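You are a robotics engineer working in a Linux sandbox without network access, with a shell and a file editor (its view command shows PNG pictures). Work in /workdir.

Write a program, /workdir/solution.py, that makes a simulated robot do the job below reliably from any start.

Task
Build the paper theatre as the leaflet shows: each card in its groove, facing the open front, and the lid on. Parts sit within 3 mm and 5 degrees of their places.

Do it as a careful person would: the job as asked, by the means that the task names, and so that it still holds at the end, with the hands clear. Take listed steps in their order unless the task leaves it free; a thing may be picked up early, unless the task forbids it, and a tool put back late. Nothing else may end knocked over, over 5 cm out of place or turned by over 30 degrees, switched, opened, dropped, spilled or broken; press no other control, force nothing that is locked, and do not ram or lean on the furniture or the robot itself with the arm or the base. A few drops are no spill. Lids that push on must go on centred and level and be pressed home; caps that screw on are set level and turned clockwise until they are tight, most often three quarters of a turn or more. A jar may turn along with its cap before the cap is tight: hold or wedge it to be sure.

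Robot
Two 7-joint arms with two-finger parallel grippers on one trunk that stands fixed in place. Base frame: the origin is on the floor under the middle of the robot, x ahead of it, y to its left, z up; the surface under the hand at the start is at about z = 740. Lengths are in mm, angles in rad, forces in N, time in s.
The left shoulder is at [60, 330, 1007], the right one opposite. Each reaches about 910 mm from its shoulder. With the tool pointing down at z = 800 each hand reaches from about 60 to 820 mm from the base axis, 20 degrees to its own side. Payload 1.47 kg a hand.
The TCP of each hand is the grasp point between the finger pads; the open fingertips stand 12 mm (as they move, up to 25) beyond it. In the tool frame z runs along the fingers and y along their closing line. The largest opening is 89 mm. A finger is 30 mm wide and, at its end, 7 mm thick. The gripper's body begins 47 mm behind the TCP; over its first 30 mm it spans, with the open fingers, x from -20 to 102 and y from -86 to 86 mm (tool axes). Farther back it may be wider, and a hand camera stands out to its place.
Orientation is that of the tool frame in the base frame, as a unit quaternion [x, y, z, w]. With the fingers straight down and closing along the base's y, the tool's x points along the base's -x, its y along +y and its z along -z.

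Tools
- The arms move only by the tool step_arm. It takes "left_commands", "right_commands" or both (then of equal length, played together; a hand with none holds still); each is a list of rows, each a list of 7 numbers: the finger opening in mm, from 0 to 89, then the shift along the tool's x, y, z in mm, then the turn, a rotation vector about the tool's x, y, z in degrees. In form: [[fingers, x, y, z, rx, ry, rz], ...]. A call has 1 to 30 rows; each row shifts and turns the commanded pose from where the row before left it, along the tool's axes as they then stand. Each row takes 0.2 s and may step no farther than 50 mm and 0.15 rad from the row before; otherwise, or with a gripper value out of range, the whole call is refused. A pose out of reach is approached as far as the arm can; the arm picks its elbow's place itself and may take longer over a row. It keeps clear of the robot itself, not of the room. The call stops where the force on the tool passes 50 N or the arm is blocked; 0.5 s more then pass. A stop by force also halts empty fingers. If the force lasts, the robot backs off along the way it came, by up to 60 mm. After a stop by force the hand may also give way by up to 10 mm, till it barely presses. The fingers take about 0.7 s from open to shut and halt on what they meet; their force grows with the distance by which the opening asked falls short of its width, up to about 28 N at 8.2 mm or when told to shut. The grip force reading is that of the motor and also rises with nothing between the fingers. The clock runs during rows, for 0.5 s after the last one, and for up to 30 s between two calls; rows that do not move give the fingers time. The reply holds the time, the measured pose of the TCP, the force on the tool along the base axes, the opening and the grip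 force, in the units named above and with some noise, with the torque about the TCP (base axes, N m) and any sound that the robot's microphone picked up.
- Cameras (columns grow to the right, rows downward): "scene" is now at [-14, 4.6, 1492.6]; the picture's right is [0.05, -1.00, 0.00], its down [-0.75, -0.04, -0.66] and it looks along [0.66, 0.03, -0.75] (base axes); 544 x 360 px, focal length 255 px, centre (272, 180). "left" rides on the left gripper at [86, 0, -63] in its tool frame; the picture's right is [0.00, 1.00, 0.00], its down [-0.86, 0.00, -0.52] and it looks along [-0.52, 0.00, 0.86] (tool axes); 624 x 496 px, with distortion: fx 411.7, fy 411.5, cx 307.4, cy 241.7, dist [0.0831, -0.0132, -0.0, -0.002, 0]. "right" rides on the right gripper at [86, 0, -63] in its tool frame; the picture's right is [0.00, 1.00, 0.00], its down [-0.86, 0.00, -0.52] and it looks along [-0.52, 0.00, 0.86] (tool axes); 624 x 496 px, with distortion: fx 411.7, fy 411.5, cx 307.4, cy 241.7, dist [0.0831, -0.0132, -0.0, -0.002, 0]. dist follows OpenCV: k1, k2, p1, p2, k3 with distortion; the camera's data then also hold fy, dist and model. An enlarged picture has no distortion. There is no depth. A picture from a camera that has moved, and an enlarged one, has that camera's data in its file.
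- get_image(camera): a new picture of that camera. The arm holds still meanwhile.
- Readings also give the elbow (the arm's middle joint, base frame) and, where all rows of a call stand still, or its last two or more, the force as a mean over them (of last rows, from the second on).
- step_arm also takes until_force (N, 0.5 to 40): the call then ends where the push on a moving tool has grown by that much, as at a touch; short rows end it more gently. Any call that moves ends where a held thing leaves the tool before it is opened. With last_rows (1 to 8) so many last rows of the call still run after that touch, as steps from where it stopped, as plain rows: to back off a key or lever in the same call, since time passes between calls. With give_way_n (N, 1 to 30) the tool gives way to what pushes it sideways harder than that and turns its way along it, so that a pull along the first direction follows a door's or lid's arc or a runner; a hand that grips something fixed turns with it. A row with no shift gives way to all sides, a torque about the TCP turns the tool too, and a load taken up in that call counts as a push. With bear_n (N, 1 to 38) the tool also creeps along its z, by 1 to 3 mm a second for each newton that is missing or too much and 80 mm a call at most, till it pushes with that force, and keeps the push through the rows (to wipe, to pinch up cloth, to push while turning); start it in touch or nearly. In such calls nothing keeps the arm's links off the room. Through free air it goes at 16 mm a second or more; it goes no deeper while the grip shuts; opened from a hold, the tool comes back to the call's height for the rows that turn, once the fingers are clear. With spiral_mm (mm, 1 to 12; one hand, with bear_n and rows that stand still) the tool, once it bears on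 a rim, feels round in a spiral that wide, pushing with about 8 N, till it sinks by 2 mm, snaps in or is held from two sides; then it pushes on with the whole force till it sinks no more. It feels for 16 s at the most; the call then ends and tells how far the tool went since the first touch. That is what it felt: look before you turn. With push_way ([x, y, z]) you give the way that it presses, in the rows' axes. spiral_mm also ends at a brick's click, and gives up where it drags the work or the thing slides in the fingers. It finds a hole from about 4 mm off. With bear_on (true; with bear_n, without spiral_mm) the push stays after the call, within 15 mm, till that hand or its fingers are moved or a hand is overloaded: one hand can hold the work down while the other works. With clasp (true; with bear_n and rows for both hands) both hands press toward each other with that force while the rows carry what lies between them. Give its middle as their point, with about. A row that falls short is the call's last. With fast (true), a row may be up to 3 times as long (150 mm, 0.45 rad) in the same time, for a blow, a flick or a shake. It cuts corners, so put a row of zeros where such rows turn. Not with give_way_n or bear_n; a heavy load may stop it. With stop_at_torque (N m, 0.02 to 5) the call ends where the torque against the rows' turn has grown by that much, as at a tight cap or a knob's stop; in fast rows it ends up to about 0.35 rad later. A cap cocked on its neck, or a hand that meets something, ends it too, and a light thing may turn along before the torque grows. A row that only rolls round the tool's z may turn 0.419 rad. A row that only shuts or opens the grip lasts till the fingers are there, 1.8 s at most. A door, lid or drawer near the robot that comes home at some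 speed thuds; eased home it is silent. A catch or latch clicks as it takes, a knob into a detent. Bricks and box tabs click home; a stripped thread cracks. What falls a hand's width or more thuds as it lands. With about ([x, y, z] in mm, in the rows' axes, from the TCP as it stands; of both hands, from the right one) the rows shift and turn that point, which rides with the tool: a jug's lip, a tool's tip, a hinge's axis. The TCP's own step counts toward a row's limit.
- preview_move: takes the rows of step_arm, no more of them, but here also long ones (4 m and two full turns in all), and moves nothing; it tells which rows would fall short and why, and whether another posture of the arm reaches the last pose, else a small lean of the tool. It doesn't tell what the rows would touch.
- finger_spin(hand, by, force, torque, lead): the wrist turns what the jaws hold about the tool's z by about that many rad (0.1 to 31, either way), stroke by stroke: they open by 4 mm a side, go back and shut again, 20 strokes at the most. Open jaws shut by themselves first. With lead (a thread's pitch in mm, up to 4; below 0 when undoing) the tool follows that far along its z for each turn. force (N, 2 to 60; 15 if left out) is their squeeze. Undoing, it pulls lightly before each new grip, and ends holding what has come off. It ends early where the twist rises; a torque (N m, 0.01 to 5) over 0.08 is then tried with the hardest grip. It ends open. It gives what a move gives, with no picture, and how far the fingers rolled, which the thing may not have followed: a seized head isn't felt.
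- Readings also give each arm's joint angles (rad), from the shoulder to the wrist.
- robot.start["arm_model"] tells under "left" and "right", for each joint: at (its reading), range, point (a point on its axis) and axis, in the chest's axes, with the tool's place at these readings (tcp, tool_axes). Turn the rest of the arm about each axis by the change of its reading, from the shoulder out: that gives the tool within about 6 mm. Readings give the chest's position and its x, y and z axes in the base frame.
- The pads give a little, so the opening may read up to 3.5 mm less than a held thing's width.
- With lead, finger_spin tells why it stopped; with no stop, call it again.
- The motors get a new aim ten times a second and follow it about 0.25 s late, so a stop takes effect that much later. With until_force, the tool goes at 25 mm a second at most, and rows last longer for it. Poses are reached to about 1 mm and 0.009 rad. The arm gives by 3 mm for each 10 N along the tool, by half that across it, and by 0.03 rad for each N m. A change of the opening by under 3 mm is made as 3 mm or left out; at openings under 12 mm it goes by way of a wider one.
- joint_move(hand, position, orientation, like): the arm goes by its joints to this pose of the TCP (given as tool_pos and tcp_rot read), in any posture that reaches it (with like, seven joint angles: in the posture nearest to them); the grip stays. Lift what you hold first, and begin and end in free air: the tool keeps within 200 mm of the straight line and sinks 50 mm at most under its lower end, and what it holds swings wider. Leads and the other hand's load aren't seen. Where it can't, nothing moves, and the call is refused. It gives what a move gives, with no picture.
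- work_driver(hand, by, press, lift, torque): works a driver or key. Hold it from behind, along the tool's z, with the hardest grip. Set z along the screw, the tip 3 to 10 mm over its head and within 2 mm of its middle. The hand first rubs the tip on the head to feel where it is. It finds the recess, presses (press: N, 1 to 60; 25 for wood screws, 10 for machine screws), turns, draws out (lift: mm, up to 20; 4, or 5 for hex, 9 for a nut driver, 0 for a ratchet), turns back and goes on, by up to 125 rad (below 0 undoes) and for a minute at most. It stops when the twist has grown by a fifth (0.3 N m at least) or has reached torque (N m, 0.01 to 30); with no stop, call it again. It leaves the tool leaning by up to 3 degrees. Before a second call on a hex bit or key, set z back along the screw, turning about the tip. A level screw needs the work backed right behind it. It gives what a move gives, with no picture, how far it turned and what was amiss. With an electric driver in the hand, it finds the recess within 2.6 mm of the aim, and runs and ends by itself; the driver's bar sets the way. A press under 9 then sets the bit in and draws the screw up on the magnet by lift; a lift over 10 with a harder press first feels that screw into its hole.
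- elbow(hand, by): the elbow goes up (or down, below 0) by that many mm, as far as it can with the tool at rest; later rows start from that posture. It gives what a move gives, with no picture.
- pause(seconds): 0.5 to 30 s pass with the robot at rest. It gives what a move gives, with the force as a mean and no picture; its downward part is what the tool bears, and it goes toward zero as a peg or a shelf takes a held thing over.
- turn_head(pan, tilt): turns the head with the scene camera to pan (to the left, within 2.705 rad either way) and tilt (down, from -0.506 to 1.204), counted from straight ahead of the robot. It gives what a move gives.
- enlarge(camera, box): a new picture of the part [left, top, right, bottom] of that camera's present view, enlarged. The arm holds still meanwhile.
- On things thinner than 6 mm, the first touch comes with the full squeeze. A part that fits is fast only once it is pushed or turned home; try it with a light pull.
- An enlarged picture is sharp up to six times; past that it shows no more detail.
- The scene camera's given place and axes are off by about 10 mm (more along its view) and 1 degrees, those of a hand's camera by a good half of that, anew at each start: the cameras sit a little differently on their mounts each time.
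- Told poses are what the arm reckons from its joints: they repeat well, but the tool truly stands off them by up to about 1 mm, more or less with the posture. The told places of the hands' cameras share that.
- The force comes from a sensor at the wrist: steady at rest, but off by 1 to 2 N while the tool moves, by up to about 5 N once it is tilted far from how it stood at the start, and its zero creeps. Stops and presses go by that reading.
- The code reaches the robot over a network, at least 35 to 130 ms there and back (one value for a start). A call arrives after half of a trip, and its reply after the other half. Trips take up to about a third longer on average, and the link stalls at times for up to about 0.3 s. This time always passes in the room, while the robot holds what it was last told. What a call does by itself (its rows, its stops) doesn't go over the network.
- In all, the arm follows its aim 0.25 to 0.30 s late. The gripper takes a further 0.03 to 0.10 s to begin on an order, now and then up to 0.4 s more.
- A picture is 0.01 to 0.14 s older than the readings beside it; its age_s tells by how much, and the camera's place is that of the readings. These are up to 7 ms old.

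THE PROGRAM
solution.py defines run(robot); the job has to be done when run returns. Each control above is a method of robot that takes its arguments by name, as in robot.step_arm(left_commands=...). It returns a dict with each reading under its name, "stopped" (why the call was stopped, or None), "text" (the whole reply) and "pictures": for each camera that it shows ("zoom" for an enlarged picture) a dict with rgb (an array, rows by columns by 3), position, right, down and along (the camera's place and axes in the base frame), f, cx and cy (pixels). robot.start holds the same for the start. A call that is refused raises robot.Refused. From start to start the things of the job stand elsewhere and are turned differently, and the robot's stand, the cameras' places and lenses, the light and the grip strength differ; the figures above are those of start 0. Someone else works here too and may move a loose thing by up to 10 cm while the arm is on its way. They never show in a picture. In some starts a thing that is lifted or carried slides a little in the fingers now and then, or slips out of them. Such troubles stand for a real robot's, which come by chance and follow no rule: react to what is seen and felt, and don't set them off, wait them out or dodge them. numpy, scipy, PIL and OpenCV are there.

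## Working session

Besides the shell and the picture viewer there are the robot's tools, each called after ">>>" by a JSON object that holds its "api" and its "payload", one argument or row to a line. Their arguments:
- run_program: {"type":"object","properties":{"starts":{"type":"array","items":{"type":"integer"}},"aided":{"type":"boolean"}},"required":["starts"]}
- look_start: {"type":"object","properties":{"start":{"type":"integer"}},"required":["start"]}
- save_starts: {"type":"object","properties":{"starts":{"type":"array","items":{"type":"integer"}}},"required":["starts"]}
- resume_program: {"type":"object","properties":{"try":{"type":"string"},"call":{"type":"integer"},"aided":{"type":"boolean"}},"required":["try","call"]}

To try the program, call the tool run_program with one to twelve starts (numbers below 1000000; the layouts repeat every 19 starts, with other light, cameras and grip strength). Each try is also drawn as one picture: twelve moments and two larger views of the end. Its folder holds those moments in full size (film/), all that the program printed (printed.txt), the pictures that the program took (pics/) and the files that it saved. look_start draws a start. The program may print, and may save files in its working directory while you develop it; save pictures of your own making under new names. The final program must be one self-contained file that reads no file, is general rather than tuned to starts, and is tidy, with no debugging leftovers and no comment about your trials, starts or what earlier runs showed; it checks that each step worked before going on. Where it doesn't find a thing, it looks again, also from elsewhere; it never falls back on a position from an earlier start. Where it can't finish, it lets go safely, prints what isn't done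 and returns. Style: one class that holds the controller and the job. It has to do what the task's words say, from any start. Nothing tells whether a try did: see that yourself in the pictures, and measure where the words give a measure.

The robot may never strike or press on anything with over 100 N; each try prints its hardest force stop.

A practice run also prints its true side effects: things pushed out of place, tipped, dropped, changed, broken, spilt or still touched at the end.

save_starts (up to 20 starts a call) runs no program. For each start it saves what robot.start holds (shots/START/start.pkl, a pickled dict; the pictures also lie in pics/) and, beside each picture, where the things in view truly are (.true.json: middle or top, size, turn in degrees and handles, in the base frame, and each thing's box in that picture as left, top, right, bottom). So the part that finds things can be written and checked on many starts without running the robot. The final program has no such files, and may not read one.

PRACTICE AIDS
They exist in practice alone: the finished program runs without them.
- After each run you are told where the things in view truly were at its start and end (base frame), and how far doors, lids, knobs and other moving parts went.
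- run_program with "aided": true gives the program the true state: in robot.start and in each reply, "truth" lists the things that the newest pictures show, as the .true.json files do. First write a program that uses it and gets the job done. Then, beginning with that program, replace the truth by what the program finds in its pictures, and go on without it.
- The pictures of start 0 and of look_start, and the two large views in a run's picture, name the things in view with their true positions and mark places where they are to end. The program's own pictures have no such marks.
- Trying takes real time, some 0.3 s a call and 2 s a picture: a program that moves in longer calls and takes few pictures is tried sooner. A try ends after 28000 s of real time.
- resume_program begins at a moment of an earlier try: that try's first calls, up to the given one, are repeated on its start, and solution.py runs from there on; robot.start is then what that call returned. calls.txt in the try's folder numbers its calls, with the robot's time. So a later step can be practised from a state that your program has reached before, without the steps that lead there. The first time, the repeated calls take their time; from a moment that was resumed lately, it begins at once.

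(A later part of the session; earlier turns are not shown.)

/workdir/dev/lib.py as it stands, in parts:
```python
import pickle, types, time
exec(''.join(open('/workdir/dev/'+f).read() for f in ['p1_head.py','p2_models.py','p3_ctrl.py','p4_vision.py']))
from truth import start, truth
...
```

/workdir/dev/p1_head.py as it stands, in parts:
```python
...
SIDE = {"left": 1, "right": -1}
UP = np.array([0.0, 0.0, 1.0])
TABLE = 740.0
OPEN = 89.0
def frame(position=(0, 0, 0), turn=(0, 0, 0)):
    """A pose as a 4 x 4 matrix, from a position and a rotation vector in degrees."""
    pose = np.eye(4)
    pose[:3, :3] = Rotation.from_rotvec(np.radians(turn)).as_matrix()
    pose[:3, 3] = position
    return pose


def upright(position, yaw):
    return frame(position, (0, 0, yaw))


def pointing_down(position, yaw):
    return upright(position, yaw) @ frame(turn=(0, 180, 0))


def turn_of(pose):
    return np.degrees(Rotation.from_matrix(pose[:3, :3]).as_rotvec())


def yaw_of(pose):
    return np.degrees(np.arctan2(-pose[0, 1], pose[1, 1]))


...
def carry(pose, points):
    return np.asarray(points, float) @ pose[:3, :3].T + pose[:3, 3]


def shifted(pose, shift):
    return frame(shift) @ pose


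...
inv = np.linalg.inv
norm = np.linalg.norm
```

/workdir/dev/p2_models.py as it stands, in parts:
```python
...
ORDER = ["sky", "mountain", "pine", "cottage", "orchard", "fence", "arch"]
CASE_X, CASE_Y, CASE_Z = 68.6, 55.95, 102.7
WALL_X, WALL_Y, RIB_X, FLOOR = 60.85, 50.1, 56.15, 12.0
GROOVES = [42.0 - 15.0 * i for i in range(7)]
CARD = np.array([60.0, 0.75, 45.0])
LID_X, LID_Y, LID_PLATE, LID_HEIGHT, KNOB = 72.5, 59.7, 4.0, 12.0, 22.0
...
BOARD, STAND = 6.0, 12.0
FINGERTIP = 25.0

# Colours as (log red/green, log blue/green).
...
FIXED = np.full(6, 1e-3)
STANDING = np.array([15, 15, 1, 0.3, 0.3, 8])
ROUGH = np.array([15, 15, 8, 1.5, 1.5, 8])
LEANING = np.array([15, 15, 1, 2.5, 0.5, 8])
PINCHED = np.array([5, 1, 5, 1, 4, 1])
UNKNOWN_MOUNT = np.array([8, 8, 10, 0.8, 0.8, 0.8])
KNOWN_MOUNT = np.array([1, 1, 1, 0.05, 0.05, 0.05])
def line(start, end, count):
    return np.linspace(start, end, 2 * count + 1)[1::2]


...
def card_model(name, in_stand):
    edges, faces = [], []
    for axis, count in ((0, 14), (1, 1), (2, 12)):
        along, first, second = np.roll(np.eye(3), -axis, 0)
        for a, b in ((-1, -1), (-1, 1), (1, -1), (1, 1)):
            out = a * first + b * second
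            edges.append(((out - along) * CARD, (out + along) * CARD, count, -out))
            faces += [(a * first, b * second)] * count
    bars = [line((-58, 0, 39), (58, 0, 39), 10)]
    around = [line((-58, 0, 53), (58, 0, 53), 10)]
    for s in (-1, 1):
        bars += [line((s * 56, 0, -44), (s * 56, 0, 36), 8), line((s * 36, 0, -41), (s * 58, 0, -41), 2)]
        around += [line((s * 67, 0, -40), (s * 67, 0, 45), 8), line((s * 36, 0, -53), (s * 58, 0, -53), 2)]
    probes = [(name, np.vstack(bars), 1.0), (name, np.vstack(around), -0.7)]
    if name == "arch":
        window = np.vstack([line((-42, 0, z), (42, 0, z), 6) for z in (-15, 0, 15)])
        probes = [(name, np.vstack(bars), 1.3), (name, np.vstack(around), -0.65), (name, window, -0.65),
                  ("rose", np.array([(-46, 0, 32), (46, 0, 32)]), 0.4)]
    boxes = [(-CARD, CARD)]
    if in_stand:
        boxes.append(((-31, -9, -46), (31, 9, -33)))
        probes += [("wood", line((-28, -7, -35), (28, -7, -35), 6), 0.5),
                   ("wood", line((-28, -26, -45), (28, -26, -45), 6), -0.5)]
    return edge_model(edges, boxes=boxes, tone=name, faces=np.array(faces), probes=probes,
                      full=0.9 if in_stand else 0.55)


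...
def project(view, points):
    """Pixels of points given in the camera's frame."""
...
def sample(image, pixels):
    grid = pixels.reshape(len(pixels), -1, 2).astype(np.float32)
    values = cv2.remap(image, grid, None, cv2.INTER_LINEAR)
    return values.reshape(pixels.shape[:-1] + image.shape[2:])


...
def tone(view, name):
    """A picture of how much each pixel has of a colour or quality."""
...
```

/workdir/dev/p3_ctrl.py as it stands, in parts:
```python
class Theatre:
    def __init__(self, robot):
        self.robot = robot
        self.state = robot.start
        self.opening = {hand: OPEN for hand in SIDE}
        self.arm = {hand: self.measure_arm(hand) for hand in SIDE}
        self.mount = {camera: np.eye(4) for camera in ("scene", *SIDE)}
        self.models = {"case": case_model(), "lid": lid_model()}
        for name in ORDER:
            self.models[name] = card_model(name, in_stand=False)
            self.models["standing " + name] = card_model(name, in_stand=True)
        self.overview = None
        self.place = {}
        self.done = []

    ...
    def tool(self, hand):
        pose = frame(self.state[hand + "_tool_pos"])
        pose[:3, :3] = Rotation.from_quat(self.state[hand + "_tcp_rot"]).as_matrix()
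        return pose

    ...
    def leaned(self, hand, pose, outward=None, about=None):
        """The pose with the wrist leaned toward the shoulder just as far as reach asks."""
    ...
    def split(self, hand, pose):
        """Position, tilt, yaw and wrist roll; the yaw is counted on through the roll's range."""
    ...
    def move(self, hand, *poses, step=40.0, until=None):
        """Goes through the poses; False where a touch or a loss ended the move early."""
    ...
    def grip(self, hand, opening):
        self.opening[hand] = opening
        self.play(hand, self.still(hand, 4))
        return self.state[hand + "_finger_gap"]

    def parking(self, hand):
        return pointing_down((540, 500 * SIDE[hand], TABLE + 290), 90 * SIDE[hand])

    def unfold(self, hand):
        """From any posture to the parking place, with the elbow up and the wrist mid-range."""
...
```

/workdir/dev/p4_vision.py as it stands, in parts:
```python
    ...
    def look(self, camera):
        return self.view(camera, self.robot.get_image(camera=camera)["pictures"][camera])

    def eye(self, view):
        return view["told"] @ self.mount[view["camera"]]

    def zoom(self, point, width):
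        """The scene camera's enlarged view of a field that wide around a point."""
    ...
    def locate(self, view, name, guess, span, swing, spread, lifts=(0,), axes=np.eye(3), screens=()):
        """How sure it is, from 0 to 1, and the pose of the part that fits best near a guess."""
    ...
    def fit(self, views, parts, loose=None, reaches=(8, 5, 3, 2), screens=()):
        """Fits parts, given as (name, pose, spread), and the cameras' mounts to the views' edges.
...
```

View /workdir/dev/m.png

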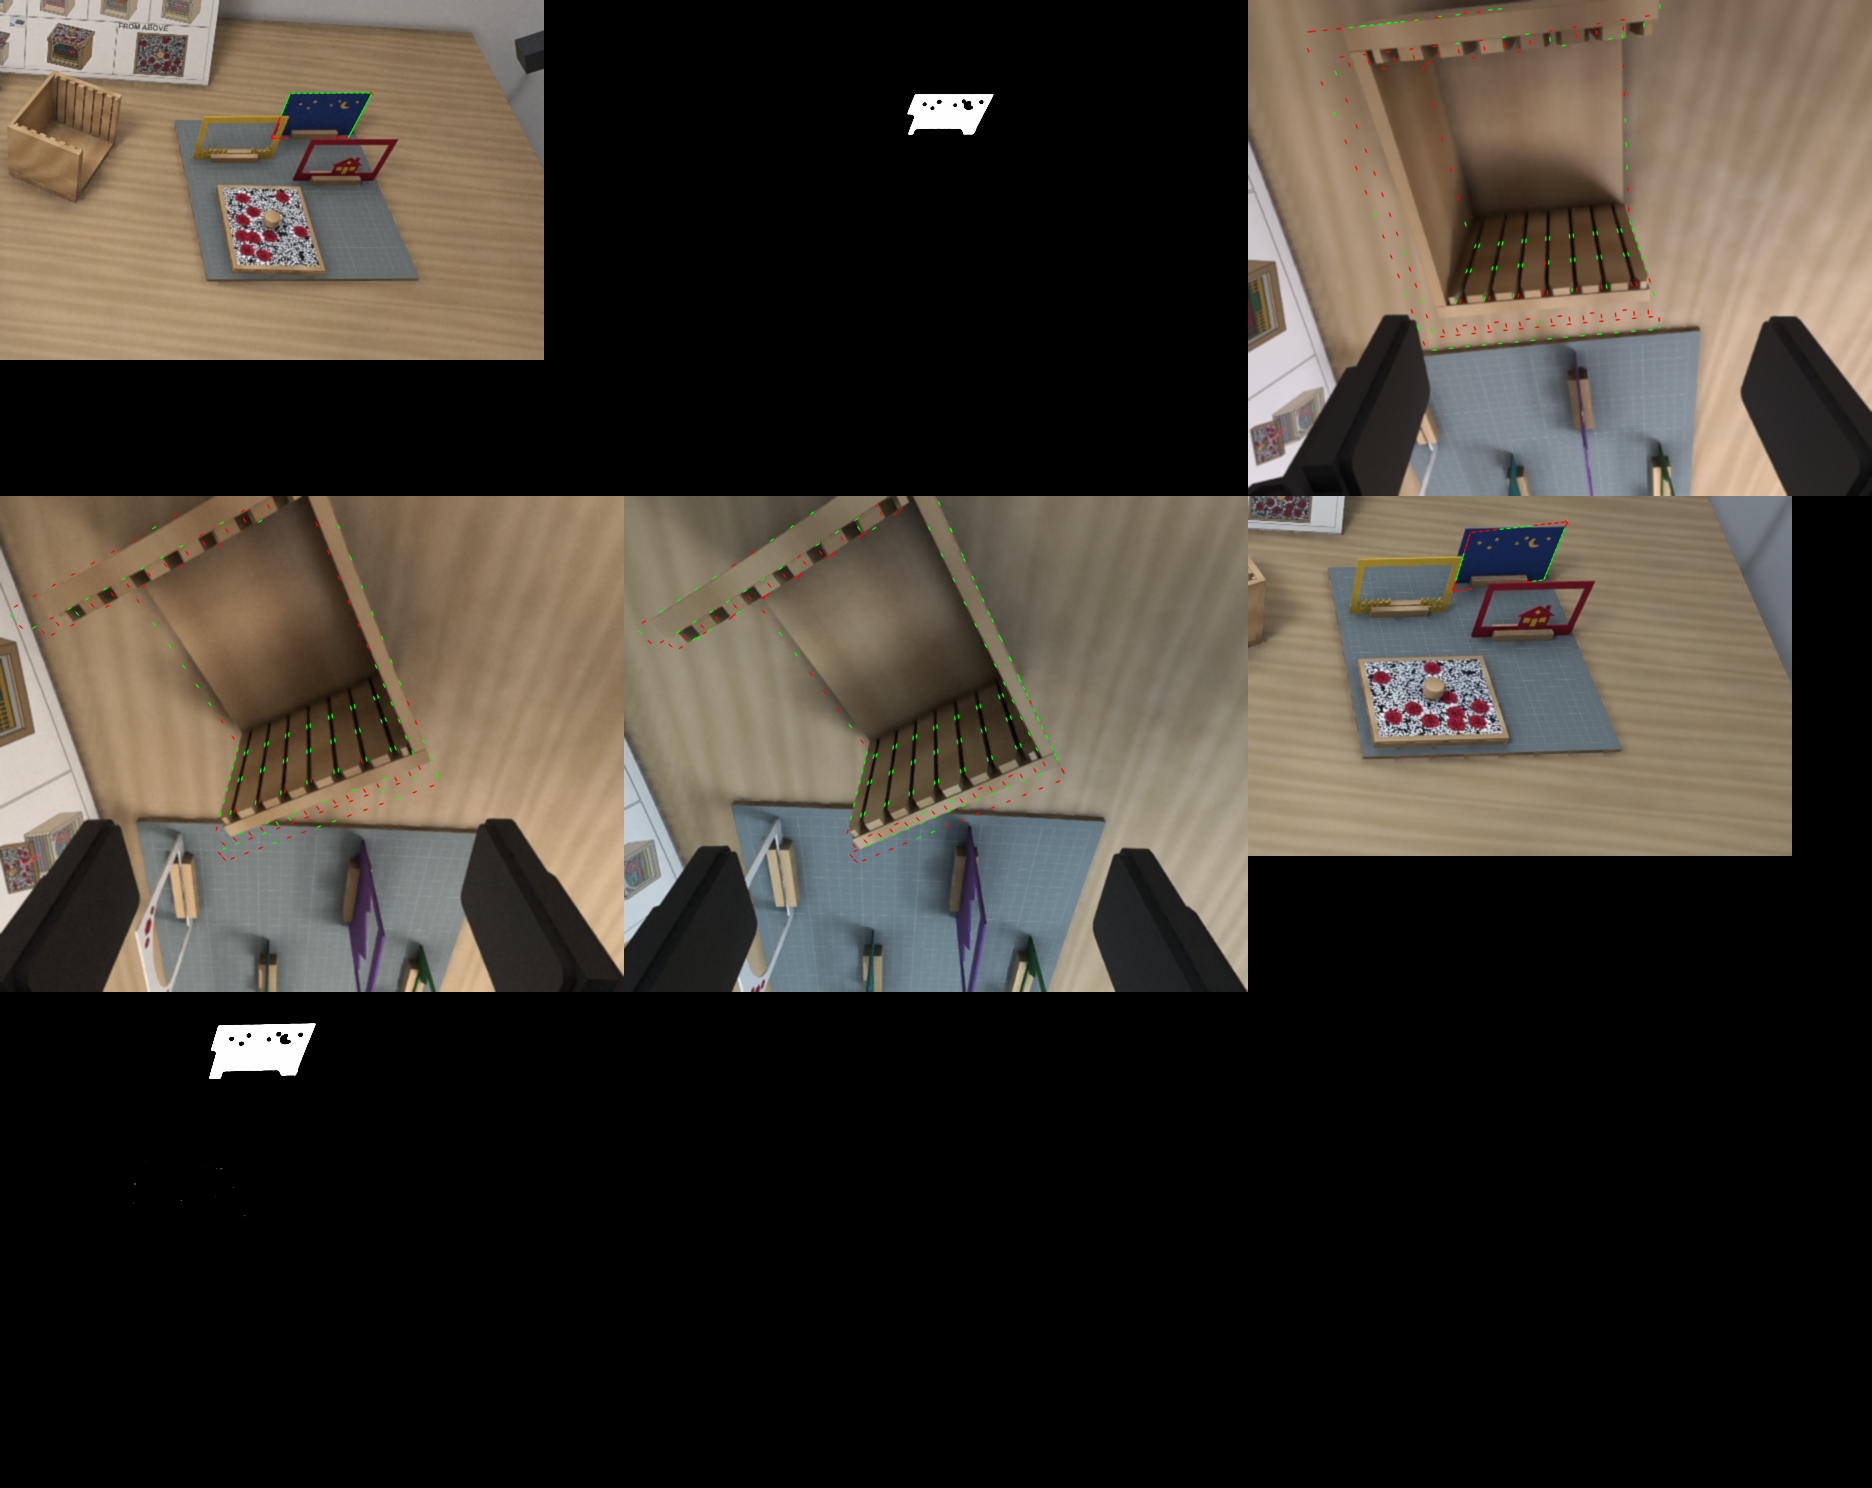

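```bash
cd /workdir/dev; python3 - <<'E'
s=open('p2_models.py').read()
s=s.replace('''    probes = [(name, np.vstack(bars), 1.0), (name, np.vstack(around), -0.7)]
    if name == "arch":
        window = np.vstack([line((-42, 0, z), (42, 0, z), 6) for z in (-15, 0, 15)])
''','''    window = np.vstack([line((-42, 0, z), (42, 0, z), 6) for z in (-15, 0, 15)])
    probes = [(name, np.vstack(bars), 1.0), (name, np.vstack(around), -0.7)]
    if name == "sky":
        probes = [(name, np.vstack(bars + [window]), 1.0), (name, np.vstack(around), -1.0)]
    if name == "arch":
''')
s=s.replace('''FINGERTIP = 25.0
''','''FINGERTIP, PINCH = 25.0, 20.0
TRAVEL = TABLE + 235.0
''')
open('p2_models.py','w').write(s)
E
cat > p5_job.py <<'E'

    # --------------------------------------------------------- finding parts

    def nearer_hand(self, pose):
        return min(SIDE, key=lambda hand: norm(pose[:3, 3] - self.arm[hand]["shoulder"]))

    def park(self, hand):
        if norm(self.tool(hand)[:3, 3] - self.parking(hand)[:3, 3]) > 10:
            self.travel(hand, self.parking(hand))

    def travel(self, hand, pose):
        """Up, across above everything on the table, and down to a pose."""
        way = []
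        for end in (self.tool(hand), pose):
            if end[2, 3] < TRAVEL - 5:
                way.append(self.leaned(hand, shifted(end, UP * (TRAVEL - end[2, 3]))))
        return self.move(hand, *way, pose)

    def hover(self, hand, point, yaw):
        """Brings the hand over a point so that its camera has what lies below in view."""
        self.park("left" if hand == "right" else "right")
        self.travel(hand, self.leaned(hand, pointing_down(point, yaw) @ frame((20, 0, 0))))
        return self.look(hand)

    def survey(self, by_hand=False):
        """Pictures of the whole table, each with the place that it shows."""
        if by_hand:
            zones = [(x, y, TABLE + 290) for y in (450, 200, -50, -300) for x in (450, 680)]
            self.tiles = [(self.hover("left" if y > 0 else "right", (x, y, z), 180), (x, y))
                          for x, y, z in zones]
        for hand in SIDE:
            self.park(hand)
        if not by_hand:
            self.tiles = [(self.zoom((640, y, TABLE + 40), 640), (640, y)) for y in (420, 80, -260)]

    def sightings(self, name):
        """Yields where a part seems to be: by the last survey first, then by new ones."""
        height = {"case": 0.0, "lid": BOARD + LID_HEIGHT}.get(name, BOARD + CARD[2])
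        swing = 180 if name in ("case", "lid") else 60
        for attempt in range(4):
            if attempt:
                self.survey(by_hand=attempt == 2)
            sure, pose = max((self.locate(view, name, upright((*zone, TABLE + height), -90), 260, swing, ROUGH)
                              for view, zone in self.tiles), key=lambda result: result[0])
            if sure > 0.5:
                yield upright((*pose[:2, 3], TABLE + height), yaw_of(pose))
        raise RuntimeError(f"the {name} was not found")

    def calibrate(self, hand):
        """Looks at the case from three sides, for its place and for how the hand's camera sits."""
        views, seen = [], []
        case = self.place["case"]
        for yaw in (90, 180, 270)[::SIDE[hand]]:
            views.append(self.hover(hand, carry(case, UP * (CASE_Z + 130)), yaw))
            sure, pose = self.locate(views[-1], "case", case, 56, 15, ROUGH, lifts=np.arange(-18, 19, 4.5))
            if sure < 0.7:
                return False
            seen.append(pose)
            case = upright((*pose[:2, 3], TABLE), yaw_of(pose))
        terms = np.vstack([np.c_[view["told"][:3, :3], -np.eye(3)[:, :2]] for view in views])
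        gaps = np.concatenate([UP * TABLE - pose[:3, 3] for pose in seen])
        solution = np.linalg.lstsq(terms, gaps, rcond=None)[0]
        if np.abs(terms @ solution - gaps).max() > 3:
            return False
        self.mount[hand] = shifted(self.mount[hand], solution[:3])
        case = upright((*solution[3:], TABLE), yaw_of(case))
        (case,), (share,), self.mount = self.fit(views, [("case", case, STANDING * (1, 1, 0.02, 1, 1, 1))],
                                                 loose={hand: UNKNOWN_MOUNT}, reaches=(8, 6, 4, 3, 2))
        self.place["case"] = case
        return share > 0.7

    def calibrate_head(self):
        """Sets the head's camera by the case, whose place a hand has just measured."""
        case = self.place["case"]
        for hand in SIDE:
            self.park(hand)
        view = self.zoom(carry(case, UP * 50), 400)
        sure, seen = self.locate(view, "case", case, 56, 10, ROUGH)
        if sure < 0.6:
            return False
        shift = view["told"][:3, :3].T @ (case[:3, 3] - seen[:3, 3])
        self.mount["scene"] = shifted(self.mount["scene"], shift)
        _, (share,), self.mount = self.fit([view], [("case", case, FIXED)], loose={"scene": UNKNOWN_MOUNT * 2})
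        return share > 0.6

    # -------------------------------------------------------------- the case

    def work_place(self):
        """A bare place that both hands reach well, with a clear way to it from the case."""
        view, start = self.look("scene"), self.place["case"][:3, 3]
        corner, cell = np.array([250.0, -350.0, TABLE]), 5.0
        grid = corner + cell * np.stack(np.mgrid[:130, :160, :1], -1)[:, :, 0]
        wooden = sample(tone(view, "wood"), project(view, carry(inv(self.eye(view)), grid)))
        bare = (cv2.blur(wooden, (5, 5)) > 0.3) | (norm(grid - start, axis=2) < 100)
        room = cell * cv2.distanceTransform(bare.astype(np.uint8), cv2.DIST_L2, 5)

        def cost(spot):
            way = sample(room, (line(start, spot, 12) - corner)[:, 1::-1] / cell)
            there = room[tuple(((spot - corner)[:2] / cell).astype(int))]
            return norm(spot[:2] - (450, 30)) + 8 * max(110 - there, 0) + 4 * max(95 - way.min(), 0)

        return upright(min(grid[30:70:2, 40:120:2].reshape(-1, 3), key=cost), -90)

    def wall_hold(self, hand, goal):
        """The handiest hold on a wall of the case for carrying it to the goal."""
        case, options = self.place["case"], []
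        level, side = CASE_Z - 8, (CASE_X + RIB_X) / 2
        for point, yaw, bother in (((0, (CASE_Y + WALL_Y) / 2, level), 0, 0),
                                   ((side, 12, level), 90, 80), ((-side, 12, level), 90, 80)):
            for flip in (0, 180):
                pose = case @ pointing_down(point, yaw + flip)
                along = pose[:3, 0] * np.sign(pose[:3, 0] @ (pose[:3, 3] - self.arm[hand]["shoulder"]))
                try:
                    hold = inv(case) @ shifted(self.leaned(hand, shifted(pose, UP * 40), along), UP * -40)
                except RuntimeError:
                    continue
                (first, roll), (last, end_roll) = (self.split(hand, at @ hold) for at in (case, goal))
                strain = 10 * max(abs(roll) - 140, abs(end_roll) - 140, 0)
                options.append((bother + strain + 10 * norm(first[3:6]) + abs(last[6] - first[6]) / 2,
                                hold, last[6] - first[6]))
        if not options:
            raise RuntimeError("the case is out of reach")
        return min(options, key=lambda option: option[0])[1:]

    def carry_case(self, hand, goal):
        case = self.place["case"]
        hold, turn = self.wall_hold(hand, goal)
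        self.opening[hand] = 34.0
        self.travel(hand, shifted(case @ hold, UP * 42))
        if self.move(hand, case @ hold, step=5, until=5) and self.grip(hand, 0.0) > 3:
            way = [upright(case[:3, 3] + (goal - case)[:3, 3] * part + UP * 20, yaw_of(case) + turn * part)
                   for part in np.linspace(0, 1, int(abs(turn) / 5) + 12)]
            if self.move(hand, *[pose @ hold for pose in way], step=12):
                self.move(hand, goal @ hold, step=4, until=8)
            self.place["case"] = upright((*(self.tool(hand) @ inv(hold))[:2, 3], TABLE),
                                         yaw_of(self.tool(hand) @ inv(hold)))
        self.grip(hand, 34.0)
        self.move(hand, self.tool(hand) @ frame((0, 0, -45)), step=15)
        self.opening[hand] = OPEN

    def set_out_case(self):
        """Stands the case between the hands with its open front toward the robot."""
        for _ in range(3):
            for self.place["case"] in self.sightings("case"):
                hand = self.nearer_hand(self.place["case"])
                if self.calibrate(hand) and self.calibrate_head():
                    break
            goal = self.work_place()
            self.carry_case(hand, goal)
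            if all(self.calibrate(hand) for hand in (hand, "left" if hand == "right" else "right")):
                miss = inv(goal) @ self.place["case"]
                if norm(miss[:3, 3]) < 40 and abs(yaw_of(miss)) < 15 and self.calibrate_head():
                    return
            self.survey()
        raise RuntimeError("the case could not be set out")

    # ------------------------------------------------------------- the cards

    def take_card(self, name):
        """Draws a card from its stand; gives the hand and the card's pose in it."""
        for card in self.sightings("standing " + name):
            hand = self.nearer_hand(card)
            flip = 180 if hand == "left" else 0
            self.opening[hand] = OPEN
            view = self.hover(hand, carry(card, (0, -50, 125)), yaw_of(card) + flip)
            sure, card = self.locate(view, "standing " + name, card, 40, 20, LEANING)
            if sure > 0.65:
                break
        hold = pointing_down((0, 0, CARD[2] - PINCH + FINGERTIP), flip)
        foot = carry(card, (0, 0, -CARD[2]))
        grasp = self.leaned(hand, card @ hold, card[:3, 1], foot)
        self.opening[hand] = 30.0 + 2.5 * norm(turn_of(inv(card @ hold) @ grasp))
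        self.move(hand, self.leaned(hand, grasp @ frame((0, 0, -35))))
        if not self.move(hand, grasp, step=5, until=4) or not 0.6 < self.grip(hand, 0.0) < 4:
            raise RuntimeError(f"the {name} card was missed")
        self.move(hand, self.leaned(hand, grasp @ frame((0, 0, -25))), step=5)
        return hand, inv(hold)

    def sight(self, hand, name, held, spread):
        """Measures the case and the part held over it, with the head and the hand at once."""
        case, part = self.place["case"], self.tool(hand) @ held
        views = [self.zoom(carry(case, UP * 95), 350), self.look(hand)]
        sure, case = self.locate(views[0], "case", case, 8, 5, STANDING, screens=[(name, part)])
        axes = part[:3, :3] if name == "lid" else part[:3, :3] @ Rotation.from_rotvec((np.pi / 2, 0, 0)).as_matrix()
        sure2, part = self.locate(views[0], name, part, 16, 15, spread, axes=axes)
        (case, part), shares, self.mount = self.fit(views, [("case", case, STANDING), (name, part, spread)],
                                                    loose={"scene": KNOWN_MOUNT}, reaches=(6, 4, 3, 2, 2))
        self.note("sight", name, sure, sure2, shares, inv(case) @ part, inv(self.tool(hand)) @ part, case)
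        self.place["case"] = case
        return inv(self.tool(hand)) @ part

    def line_up(self, hand, name, held, goal, spread, within):
        """Steers the held part to a pose in the case's frame; gives its pose in the hand."""
        self.travel(hand, self.place["case"] @ shifted(goal, UP * 10) @ inv(held))
        for _ in range(6):
            held = self.sight(hand, name, held, spread)
            miss = inv(self.place["case"] @ goal) @ self.tool(hand) @ held
            if (np.abs(np.r_[miss[:3, 3], turn_of(miss)]) < within).all():
                return held
            for _ in range(2):
                self.move(hand, self.place["case"] @ goal @ inv(held), step=10)
        return held

    def install_card(self, name, groove):
        hand, held = self.take_card(name)
        goal = frame((0, groove, CASE_Z + 4 + CARD[2]))
        for _ in range(4):
            held = self.line_up(hand, name, held, goal, PINCHED, (0.2, 0.6, 1.5, 0.6, 0.25, 0.5))
            start, down = self.tool(hand), -self.place["case"][:3, 2]
            if self.move(hand, shifted(start, down * 12), step=1, until=3):
                break
            self.note("blocked", name, self.tool(hand)[:3, 3] - start[:3, 3])
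        tip = carry(inv(self.place["case"]) @ start, (0, 0, FINGERTIP))[2] - CASE_Z
        went = self.move(hand, shifted(start, down * (tip - 2.5)), step=4, until=5)
        self.note("lowered", name, went, self.tool(hand)[:3, 3] - start[:3, 3])
        self.grip(hand, 20.0)
        self.park(hand)
        seat = self.place["case"] @ frame((0, groove, FLOOR + CARD[2]))
        view = self.zoom(carry(self.place["case"], UP * 60), 350)
        (case, card), shares, _ = self.fit([view], [("case", self.place["case"], STANDING),
                                                    (name, seat, np.array([1, 0.3, 5, 0.3, 1, 0.3]))])
        self.note("seated", name, shares, inv(case) @ card)
        self.models["case"]["boxes"].append(np.array([-CARD, CARD]) + (0, groove, FLOOR + CARD[2]))

    # --------------------------------------------------------------- the lid

    def take_lid(self):
        for lid in self.sightings("lid"):
            hand = self.nearer_hand(lid)
            self.opening[hand] = OPEN
            sure, lid = self.locate(self.hover(hand, carry(lid, UP * 170), 180), "lid", lid, 40, 20, STANDING)
            if sure > 0.65:
                break
        case = self.place["case"]
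        outline = np.stack(np.mgrid[-45:116:20, -90:91:20, :1], -1).reshape(-1, 3)

        def cost(hold):
            beside = np.abs(carry(inv(case) @ lid @ hold, outline))[:, :2] - (CASE_X, CASE_Y)
            rolls = [abs(self.split(hand, at @ hold)[1]) for at in (lid, case)]
            return max(rolls) + 20 * max(10 - beside.max(1).min(), 0)

        hold = min((pointing_down(UP * (FINGERTIP + 2), yaw) for yaw in range(0, 360, 15)), key=cost)
        self.opening[hand] = 50.0
        self.travel(hand, lid @ shifted(hold, UP * 35))
        if not self.move(hand, lid @ hold, step=5, until=5) or not 15 < self.grip(hand, 0.0) < 28:
            raise RuntimeError("the lid was missed")
        self.move(hand, lid @ shifted(hold, UP * 20), step=5)
        return hand, inv(hold)

    def install_lid(self):
        hand, held = self.take_lid()
        goal = frame(UP * (CASE_Z + LID_HEIGHT + 6))
        held = self.line_up(hand, "lid", held, goal, np.array([3, 3, 2, 2, 2, 4]), (0.25, 0.25, 1.5, 0.4, 0.4, 0.25))
        start, down = self.tool(hand), -self.place["case"][:3, 2]
        went = self.move(hand, shifted(start, down * 20), step=1, until=10)
        self.note("lid", went, self.tool(hand)[:3, 3] - start[:3, 3])
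        self.grip(hand, 50.0)
        view = self.hover(hand, carry(self.place["case"], UP * (CASE_Z + 150)), 180)
        sure, lid = self.locate(view, "lid", self.place["case"] @ frame(UP * (CASE_Z + LID_PLATE)), 12, 5, ROUGH)
        self.note("lid on", sure, inv(self.place["case"]) @ lid)
        self.park(hand)

    def build(self):
        for hand in SIDE:
            self.unfold(hand)
        self.state = self.robot.turn_head(pan=0.1, tilt=0.85)
        self.overview = self.look("scene")
        self.survey()
        self.set_out_case()
        self.survey()
        for name, groove in zip(ORDER, GROOVES):
            self.install_card(name, groove)
        self.install_lid()


def run(robot):
    Theatre(robot).build()
E
cat > debug.py <<'E'


import pickle, traceback, time
_log = open('log.txt', 'w'); _views = []
def _fmt(a):
    if isinstance(a, np.ndarray) and a.shape == (4, 4): return '<' + ' '.join(f'{v:.2f}' for v in np.r_[a[:3, 3], turn_of(a)]) + '>'
    if isinstance(a, (float, np.floating)): return f'{a:.2f}'
    if isinstance(a, (list, tuple, np.ndarray)): return '[' + ' '.join(_fmt(v) for v in a) + ']'
    if isinstance(a, dict): return f"view{a['id']}:{a['camera']}" if 'told' in a else '{' + ' '.join(f'{k}:{_fmt(v)}' for k, v in a.items()) + '}'
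    return str(a)
def _note(self, *a):
    _log.write(f"{self.state['t']:.1f} #{self.robot.count} " + ' '.join(_fmt(v) for v in a) + '\n'); _log.flush()
Theatre.note = _note
_view = Theatre.view
def _v(self, camera, picture):
    v = _view(self, camera, picture); v['id'] = len(_views)
    _views.append(dict(hand=camera, pic={**picture, 'rgb': cv2.imencode('.png', picture['rgb'])[1]}, mount=dict(self.mount), place=dict(self.place),
                       st={k: x for k, x in self.state.items() if k not in ('pictures', 'truth', 'arm_model', 'text')}))
    return v
Theatre.view = _v
def _wrap(name, args):
    f = getattr(Theatre, name)
    def g(self, *a, **k):
        try: r = f(self, *a, **k)
        except RuntimeError as e:
            if not getattr(e, 'seen', 0): self.note('RAISED', name, e); e.seen = 1
            raise
        self.note(name, *a[:args], '->', r); return r
    setattr(Theatre, name, g)
for _n, _k in dict(locate=2, calibrate=1, calibrate_head=0, work_place=0, wall_hold=1, grip=2, **globals().get('TRACE', {})).items():
    if hasattr(Theatre, _n): _wrap(_n, _k)
class _Robot:
    def __init__(self, robot): self._r = robot; self.count = 0; self.start = robot.start; self.Refused = robot.Refused
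    def __getattr__(self, name):
        f = getattr(self._r, name)
        def g(**k):
            r = f(**k); self.count += 1
            if r.get('stopped'): _log.write(f"   STOP #{self.count} {name}: {r['stopped']} F {r.get('left_wrist_force')} {r.get('right_wrist_force')} T {r.get('left_torque')} {r.get('right_torque')} gap {r.get('left_finger_gap')} {r.get('right_finger_gap')}\n")
            for key in r:
                if 'sound' in key and r[key]: _log.write(f"   SOUND #{self.count} {r[key]}\n")
            return r
        return g
_run = run
def run(robot):
    t0 = time.time()
    try: _run(_Robot(robot))
    except Exception:
        _log.write(traceback.format_exc()); print(traceback.format_exc()[-300:])
    _log.write(f'real {time.time()-t0:.0f}\n'); _log.flush()
    pickle.dump(_views, open('views.pkl', 'wb'))
E
cat > mk.sh <<'E'
#!/bin/bash
cd /workdir/dev; cat p1_head.py p2_models.py p3_ctrl.py p4_vision.py p5_job.py "$@" > ../solution.py; python3 -m py_compile ../solution.py && wc -l ../solution.py
E
chmod +x mk.sh; sed -i 's/self.overview = None/self.overview, self.tiles = None, []/' p3_ctrl.py; ./mk.sh debug.py
```

```text
861 ../solution.py
```

>>> {"api": "run_program", "payload": {
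  "starts": [3]
}}

```text
start 3: the program ran to its end; ended at 426 s after 335 calls; force stops 1, the hardest at 51 N; side effects: theatre pine is still touched; theatre cottage is still touched; theatre orchard is still touched; theatre cottage does not stay where it was left; theatre pine does not stay where it was left; theatre orchard does not stay where it was left; picture: runs/009_start3/film.png
truly, at the start (base frame, mm): theatre case middle [615.0, 78.0, 791.0], turned -67.0 degrees; sky card middle [676.0, -262.0, 791.0], turned -92.0 degrees; mountain card middle [579.0, 294.0, 791.0], turned -88.0 degrees; pine card middle [654.0, 437.0, 791.0], turned -88.0 degrees; cottage card middle [581.0, -263.0, 791.0], turned -92.0 degrees; orchard card middle [499.0, 431.0, 791.0], turned -88.0 degrees; fence card middle [631.0, -125.0, 791.0], turned -92.0 degrees; arch card middle [737.0, 300.0, 791.0], turned -88.0 degrees; theatre lid middle [487.0, -129.0, 763.0], turned -92.0 degrees; paper theatre parts board middle [565.0, -188.0, 749.0], turned -92.0 degrees; paper theatre parts board middle [618.0, 366.0, 749.0], turned -88.0 degrees
truly, at the end (base frame, mm): theatre case middle [291.0, 1.0, 796.0], turned -77.0 degrees; sky card middle [331.0, 12.0, 806.0], turned -76.0 degrees; mountain card middle [258.0, -5.0, 754.0], turned -159.0 degrees; pine card middle [295.0, 2.0, 860.0], turned -77.0 degrees; cottage card middle [293.0, 2.0, 886.0], turned -77.0 degrees; orchard card middle [291.0, 12.0, 893.0], turned -76.0 degrees; fence card middle [632.0, -125.0, 791.0], turned -92.0 degrees; arch card middle [733.0, 295.0, 791.0], turned -90.0 degrees; theatre lid middle [488.0, -129.0, 763.0], turned -92.0 degrees; paper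 theatre parts board middle [565.0, -188.0, 749.0], turned -92.0 degrees
in line_up
    self.move(hand, self.place["case"] @ goal @ inv(held), step=10)
    ~~~~~~~~~^^^^^^^^^^^^^^^^^^^^^^^^^^^^^^^^^^^^^^^^^^^^^^^^^^^^^^
  File "solution.py", line 357, in move
    raise RuntimeError(f"the {hand} arm fell short of its aim")
RuntimeError: the left arm fell short of its aim
```

```bash
cd /workdir/runs/009_start3; cut -c1-260 log.txt | head -90
```

```text
8.5 #9 locate view1:scene case -> [0.21 <555.60 248.91 750.28 1.65 -1.21 -0.54>]
8.5 #9 locate view2:scene case -> [0.95 <605.44 59.95 731.15 -0.52 0.14 -67.36>]
8.5 #9 locate view3:scene case -> [0.24 <718.95 -48.13 736.05 1.73 -0.43 -175.31>]
19.5 #11 locate view4:left case -> [0.98 <615.50 75.73 728.44 -0.33 -0.17 -66.81>]
24.5 #13 locate view5:left case -> [0.94 <618.50 77.42 728.70 0.15 -0.41 -66.78>]
29.5 #15 locate view6:left case -> [0.97 <615.99 80.47 728.47 0.38 0.16 -66.81>]
29.5 #15 calibrate left -> True
36.5 #17 locate view7:scene case -> [0.99 <605.69 59.95 730.92 -0.54 0.12 -67.36>]
36.5 #17 calibrate_head -> True
36.5 #18 work_place -> <450.00 60.00 740.00 0.00 0.00 -90.00>
36.5 #18 wall_hold left -> [<0.00 53.02 94.70 0.00 180.00 -0.00> -22.84]
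49.5 #22 grip left 0.00 -> 6.00
57.7 #25 grip left 34.00 -> 34.00
65.9 #28 locate view9:left case -> [0.98 <450.16 60.07 739.85 0.03 -0.06 -90.53>]
70.5 #30 locate view10:left case -> [0.97 <450.09 60.35 740.02 0.05 -0.02 -90.57>]
75.3 #32 locate view11:left case -> [0.98 <450.33 60.24 739.85 0.07 -0.03 -90.60>]
75.3 #32 calibrate left -> True
86.3 #35 locate view12:right case -> [0.98 <454.00 56.60 740.16 0.17 -0.10 -89.90>]
91.2 #37 locate view13:right case -> [0.94 <446.97 56.40 740.21 0.06 -0.22 -89.90>]
96.0 #39 locate view14:right case -> [0.97 <446.31 63.63 739.99 -0.25 0.07 -89.83>]
96.0 #39 calibrate right -> True
103.0 #41 locate view15:scene case -> [0.89 <449.45 62.13 740.07 -0.13 0.00 -90.58>]
103.0 #41 calibrate_head -> True
103.0 #44 locate view16:scene standing sky -> [0.00 <640.00 420.00 791.00 0.00 0.00 -90.00>]
103.0 #44 locate view17:scene standing sky -> [0.00 <640.00 80.00 791.00 0.00 0.00 -90.00>]
103.0 #44 locate view18:scene standing sky -> [0.98 <678.58 -263.05 789.57 1.54 -1.54 -92.40>]
108.5 #46 locate view19:right standing sky -> [0.78 <676.28 -262.30 790.61 1.31 -1.29 -92.41>]
114.8 #49 grip right 0.00 -> 1.60
120.7 #53 locate view20:scene case -> [0.86 <450.24 60.13 739.82 -0.04 0.01 -89.83>]
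120.7 #53 locate view20:scene sky -> [1.00 <493.34 60.22 903.14 0.08 0.05 -89.79>]
120.7 #53 sight sky 0.86 1.00 [0.90 0.75] <0.07 43.54 162.74 -0.05 0.09 -0.01> <-0.06 0.85 50.21 -0.02 179.97 0.00> <450.04 59.85 739.98 -0.06 -0.00 -89.84>
124.0 #57 locate view22:scene case -> [0.84 <450.13 59.87 739.88 -0.05 -0.01 -89.83>]
124.0 #57 locate view22:scene sky -> [1.00 <492.31 59.54 890.83 0.05 0.11 -89.75>]
124.0 #57 sight sky 0.84 1.00 [0.88 0.76] <0.53 42.29 150.74 -0.04 0.15 0.13> <0.06 1.04 50.91 -0.20 -179.97 -0.01> <450.05 59.75 739.89 -0.07 0.01 -89.84>
127.1 #61 locate view24:scene case -> [0.85 <450.13 59.76 739.81 -0.05 -0.00 -89.84>]
127.1 #61 locate view24:scene sky -> [1.00 <492.11 60.03 892.76 -0.36 -0.31 -89.85>]
127.1 #61 sight sky 0.85 1.00 [0.88 0.76] <-0.06 42.16 152.63 -0.04 -0.31 0.09> <-0.03 1.09 50.32 -0.13 -179.95 0.02> <450.19 59.91 740.27 -0.06 -0.02 -89.84>
130.2 #65 locate view26:scene case -> [0.85 <450.25 59.91 740.14 -0.06 -0.01 -89.84>]
130.2 #65 locate view26:scene sky -> [0.98 <491.86 60.79 892.42 0.06 0.13 -89.73>]
130.2 #65 sight sky 0.85 0.98 [0.87 0.78] <-0.69 41.59 152.23 -0.07 0.16 0.13> <0.13 0.98 50.71 -0.15 -179.95 -0.09> <449.95 59.84 740.01 -0.07 0.03 -89.87>
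133.7 #69 locate view28:scene case -> [0.84 <449.95 59.86 740.04 -0.06 0.02 -89.84>]
133.7 #69 locate view28:scene sky -> [1.00 <491.62 59.70 891.93 0.39 -0.24 -89.79>]
133.7 #69 sight sky 0.84 1.00 [0.87 0.79] <0.32 41.76 151.67 0.40 0.14 0.06> <0.06 1.16 50.76 0.23 179.96 -0.06> <450.10 59.86 739.89 -0.04 0.01 -89.83>
136.8 #73 locate view30:scene case -> [0.85 <450.13 59.80 739.83 -0.07 -0.00 -89.85>]
136.8 #73 locate view30:scene sky -> [1.00 <491.46 60.26 892.60 -0.35 -0.24 -89.88>]
136.8 #73 sight sky 0.85 1.00 [0.88 0.78] <-0.22 41.21 152.82 -0.07 -0.29 -0.00> <-0.16 0.87 50.47 -0.08 -179.94 -0.06> <450.06 59.74 740.05 -0.08 -0.00 -89.86>
   STOP #76 step_arm: stopped in row 10 (right hand): the force on the tool changed by as much as was asked; the commanded pose now lies on the row's line, as far along as the tool got F [0.4, 0.0, -0.1] [0.3, -0.3, -0.2] T [0.0, 0.05, -0.01] [0.04, 0.05, 0.0]
143.8 #77 blocked sky [-0.50 -0.30 -6.20]
145.5 #80 locate view32:scene case -> [0.84 <450.03 59.77 740.06 -0.09 0.02 -89.85>]
145.5 #80 locate view32:scene sky -> [1.00 <491.97 59.84 902.32 0.16 -0.22 -89.83>]
145.5 #80 sight sky 0.84 1.00 [0.89 0.78] <0.18 42.02 161.99 0.24 0.02 -0.03> <-0.24 1.18 50.68 0.07 179.87 -0.17> <450.09 59.71 739.87 -0.09 -0.02 -89.84>
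148.8 #84 locate view34:scene case -> [0.85 <450.07 59.73 739.85 -0.09 0.02 -89.85>]
148.8 #84 locate view34:scene sky -> [1.00 <492.07 59.51 891.47 -0.62 -0.24 -89.81>]
148.8 #84 sight sky 0.85 1.00 [0.87 0.78] <0.46 41.82 151.65 -0.25 -0.50 0.05> <-0.23 0.90 50.50 -0.09 -179.88 -0.02> <449.85 59.85 740.02 -0.10 0.05 -89.83>
151.9 #88 locate view36:scene case -> [0.85 <449.94 59.85 739.94 -0.09 0.03 -89.83>]
151.9 #88 locate view36:scene sky -> [1.00 <492.43 59.91 891.95 -0.55 -0.05 -89.86>]
151.9 #88 sight sky 0.85 1.00 [0.89 0.79] <0.19 42.48 151.85 -0.30 -0.27 0.09> <0.10 0.91 50.68 -0.17 -179.93 0.08> <449.92 59.74 739.91 -0.09 -0.00 -89.82>
155.0 #92 locate view38:scene case -> [0.85 <449.89 59.76 739.96 -0.08 0.01 -89.84>]
155.0 #92 locate view38:scene sky -> [1.00 <492.71 59.91 891.84 -0.11 -0.39 -90.28>]
155.0 #92 sight sky 0.85 1.00 [0.87 0.78] <0.07 42.72 151.87 0.24 -0.29 -0.45> <-0.01 1.02 50.43 -0.20 -179.98 0.04> <450.01 59.88 739.94 -0.05 0.02 -89.83>
158.1 #96 locate view40:scene case -> [0.85 <450.04 59.87 739.84 -0.08 0.03 -89.83>]
158.1 #96 locate view40:scene sky -> [1.00 <492.68 59.87 891.65 0.38 0.24 -89.82>]
158.1 #96 sight sky 0.85 1.00 [0.88 0.77] <0.18 42.57 151.72 0.15 0.44 0.04> <0.01 0.85 50.86 -0.18 -179.98 0.00> <449.88 59.89 739.78 -0.06 0.04 -89.85>
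161.1 #100 locate view42:scene case -> [0.83 <449.85 59.86 739.80 -0.08 0.03 -89.85>]
161.1 #100 locate view42:scene sky -> [1.00 <491.81 60.13 891.09 0.08 -0.25 -89.70>]
161.1 #100 sight sky 0.83 1.00 [0.87 0.77] <-0.08 41.95 151.14 0.22 -0.02 0.23> <-0.10 0.92 50.93 -0.34 -179.98 -0.10> <449.97 59.74 739.87 -0.07 0.00 -89.86>
169.6 #102 lowered sky True [0.60 0.00 -72.60]
171.2 #103 grip right 20.00 -> 20.00
175.9 #105 seated sky [0.90 0.81] <0.40 42.06 57.23 -0.00 0.07 0.07>
175.9 #105 locate view16:scene standing mountain -> [0.96 <581.79 294.86 788.07 2.07 -1.65 -87.50>]
175.9 #105 locate view17:scene standing mountain -> [0.96 <582.08 294.94 787.88 1.88 -1.58 -87.41>]
175.9 #105 locate view18:scene standing mountain -> [0.00 <640.00 -260.00 791.00 0.00 0.00 -90.00>]
180.0 #107 locate view45:left standing mountain -> [0.96 <580.05 292.84 791.24 1.30 -1.31 -89.26>]
186.0 #110 grip left 0.00 -> 1.60
191.3 #114 locate view46:scene case -> [0.87 <449.95 59.68 739.74 -0.15 0.02 -89.82>]
191.3 #114 locate view46:scene mountain -> [0.98 <476.49 60.94 899.40 0.34 0.24 -90.22>]
191.3 #114 sight mountain 0.87 0.98 [0.78 0.83] <-0.94 24.93 161.92 -0.01 0.39 -1.40> <-3.22 0.17 47.94 179.74 1.80 0.14> <451.22 61.58 740.06 -0.04 -0.05 -89.91>
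194.6 #118 locate view48:scene case -> [0.87 <450.90 61.60 740.23 -0.10 0.03 -89.83>]
194.6 #118 locate view48:scene mountain -> [1.00 <478.86 61.47 889.74 -0.06 -0.07 -88.80>]
194.6 #118 sight mountain 0.87 1.00 [0.77 0.87] <0.25 26.90 150.10 0.06 -0.12 0.13> <-3.42 0.28 49.21 179.95 1.96 0.19> <451.15 61.91 739.98 -0.02 0.02 -89.92>
197.6 #122 locate view50:scene case -> [0.86 <450.92 61.87 740.16 -0.09 0.05 -89.85>]
197.6 #122 locate view50:scene mountain -> [1.00 <478.71 61.63 891.74 -0.06 -0.20 -89.43>]
197.6 #122 sight mountain 0.86 1.00 [0.77 0.89] <0.35 26.99 152.83 -0.03 -0.09 -0.26> <-3.26 0.23 48.05 179.87 1.65 -0.16> <451.07 61.88 740.22 -0.08 -0.06 -89.99>
200.6 #126 locate view52:scene case -> [0.87 <451.00 61.99 740.25 -0.06 0.02 -89.85>]
200.6 #126 locate view52:scene mountain -> [1.00 <479.03 61.92 890.48 -0.01 -0.07 -88.85>]
200.6 #126 sight mountain 0.87 1.00 [0.78 0.89] <0.13 27.24 150.92 -0.06 -0.05 0.21> <-3.18 0.18 48.76 179.88 1.99 0.21> <451.14 61.64 740.09 -0.03 -0.07 -90.02>
   STOP #127 step_arm: stopped in row 6 (left hand): the force on the tool changed by as much as was asked; the commanded pose now lies on the row's line, as far along as the tool got F [0.4, 0.2, 0.9] [-0.1, 0.4, -0.4] T [-0.05, 0.08, -0.01] [-0.06, 0.0, 0.01
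204.2 #128 blocked mountain [0.50 -0.20 -2.30]
205.9 #131 locate view54:scene case -> [0.87 <450.87 61.74 740.22 -0.07 0.03 -89.88>]
205.9 #131 locate view54:scene mountain -> [1.00 <478.26 61.97 901.01 -0.06 -0.10 -88.88>]
```

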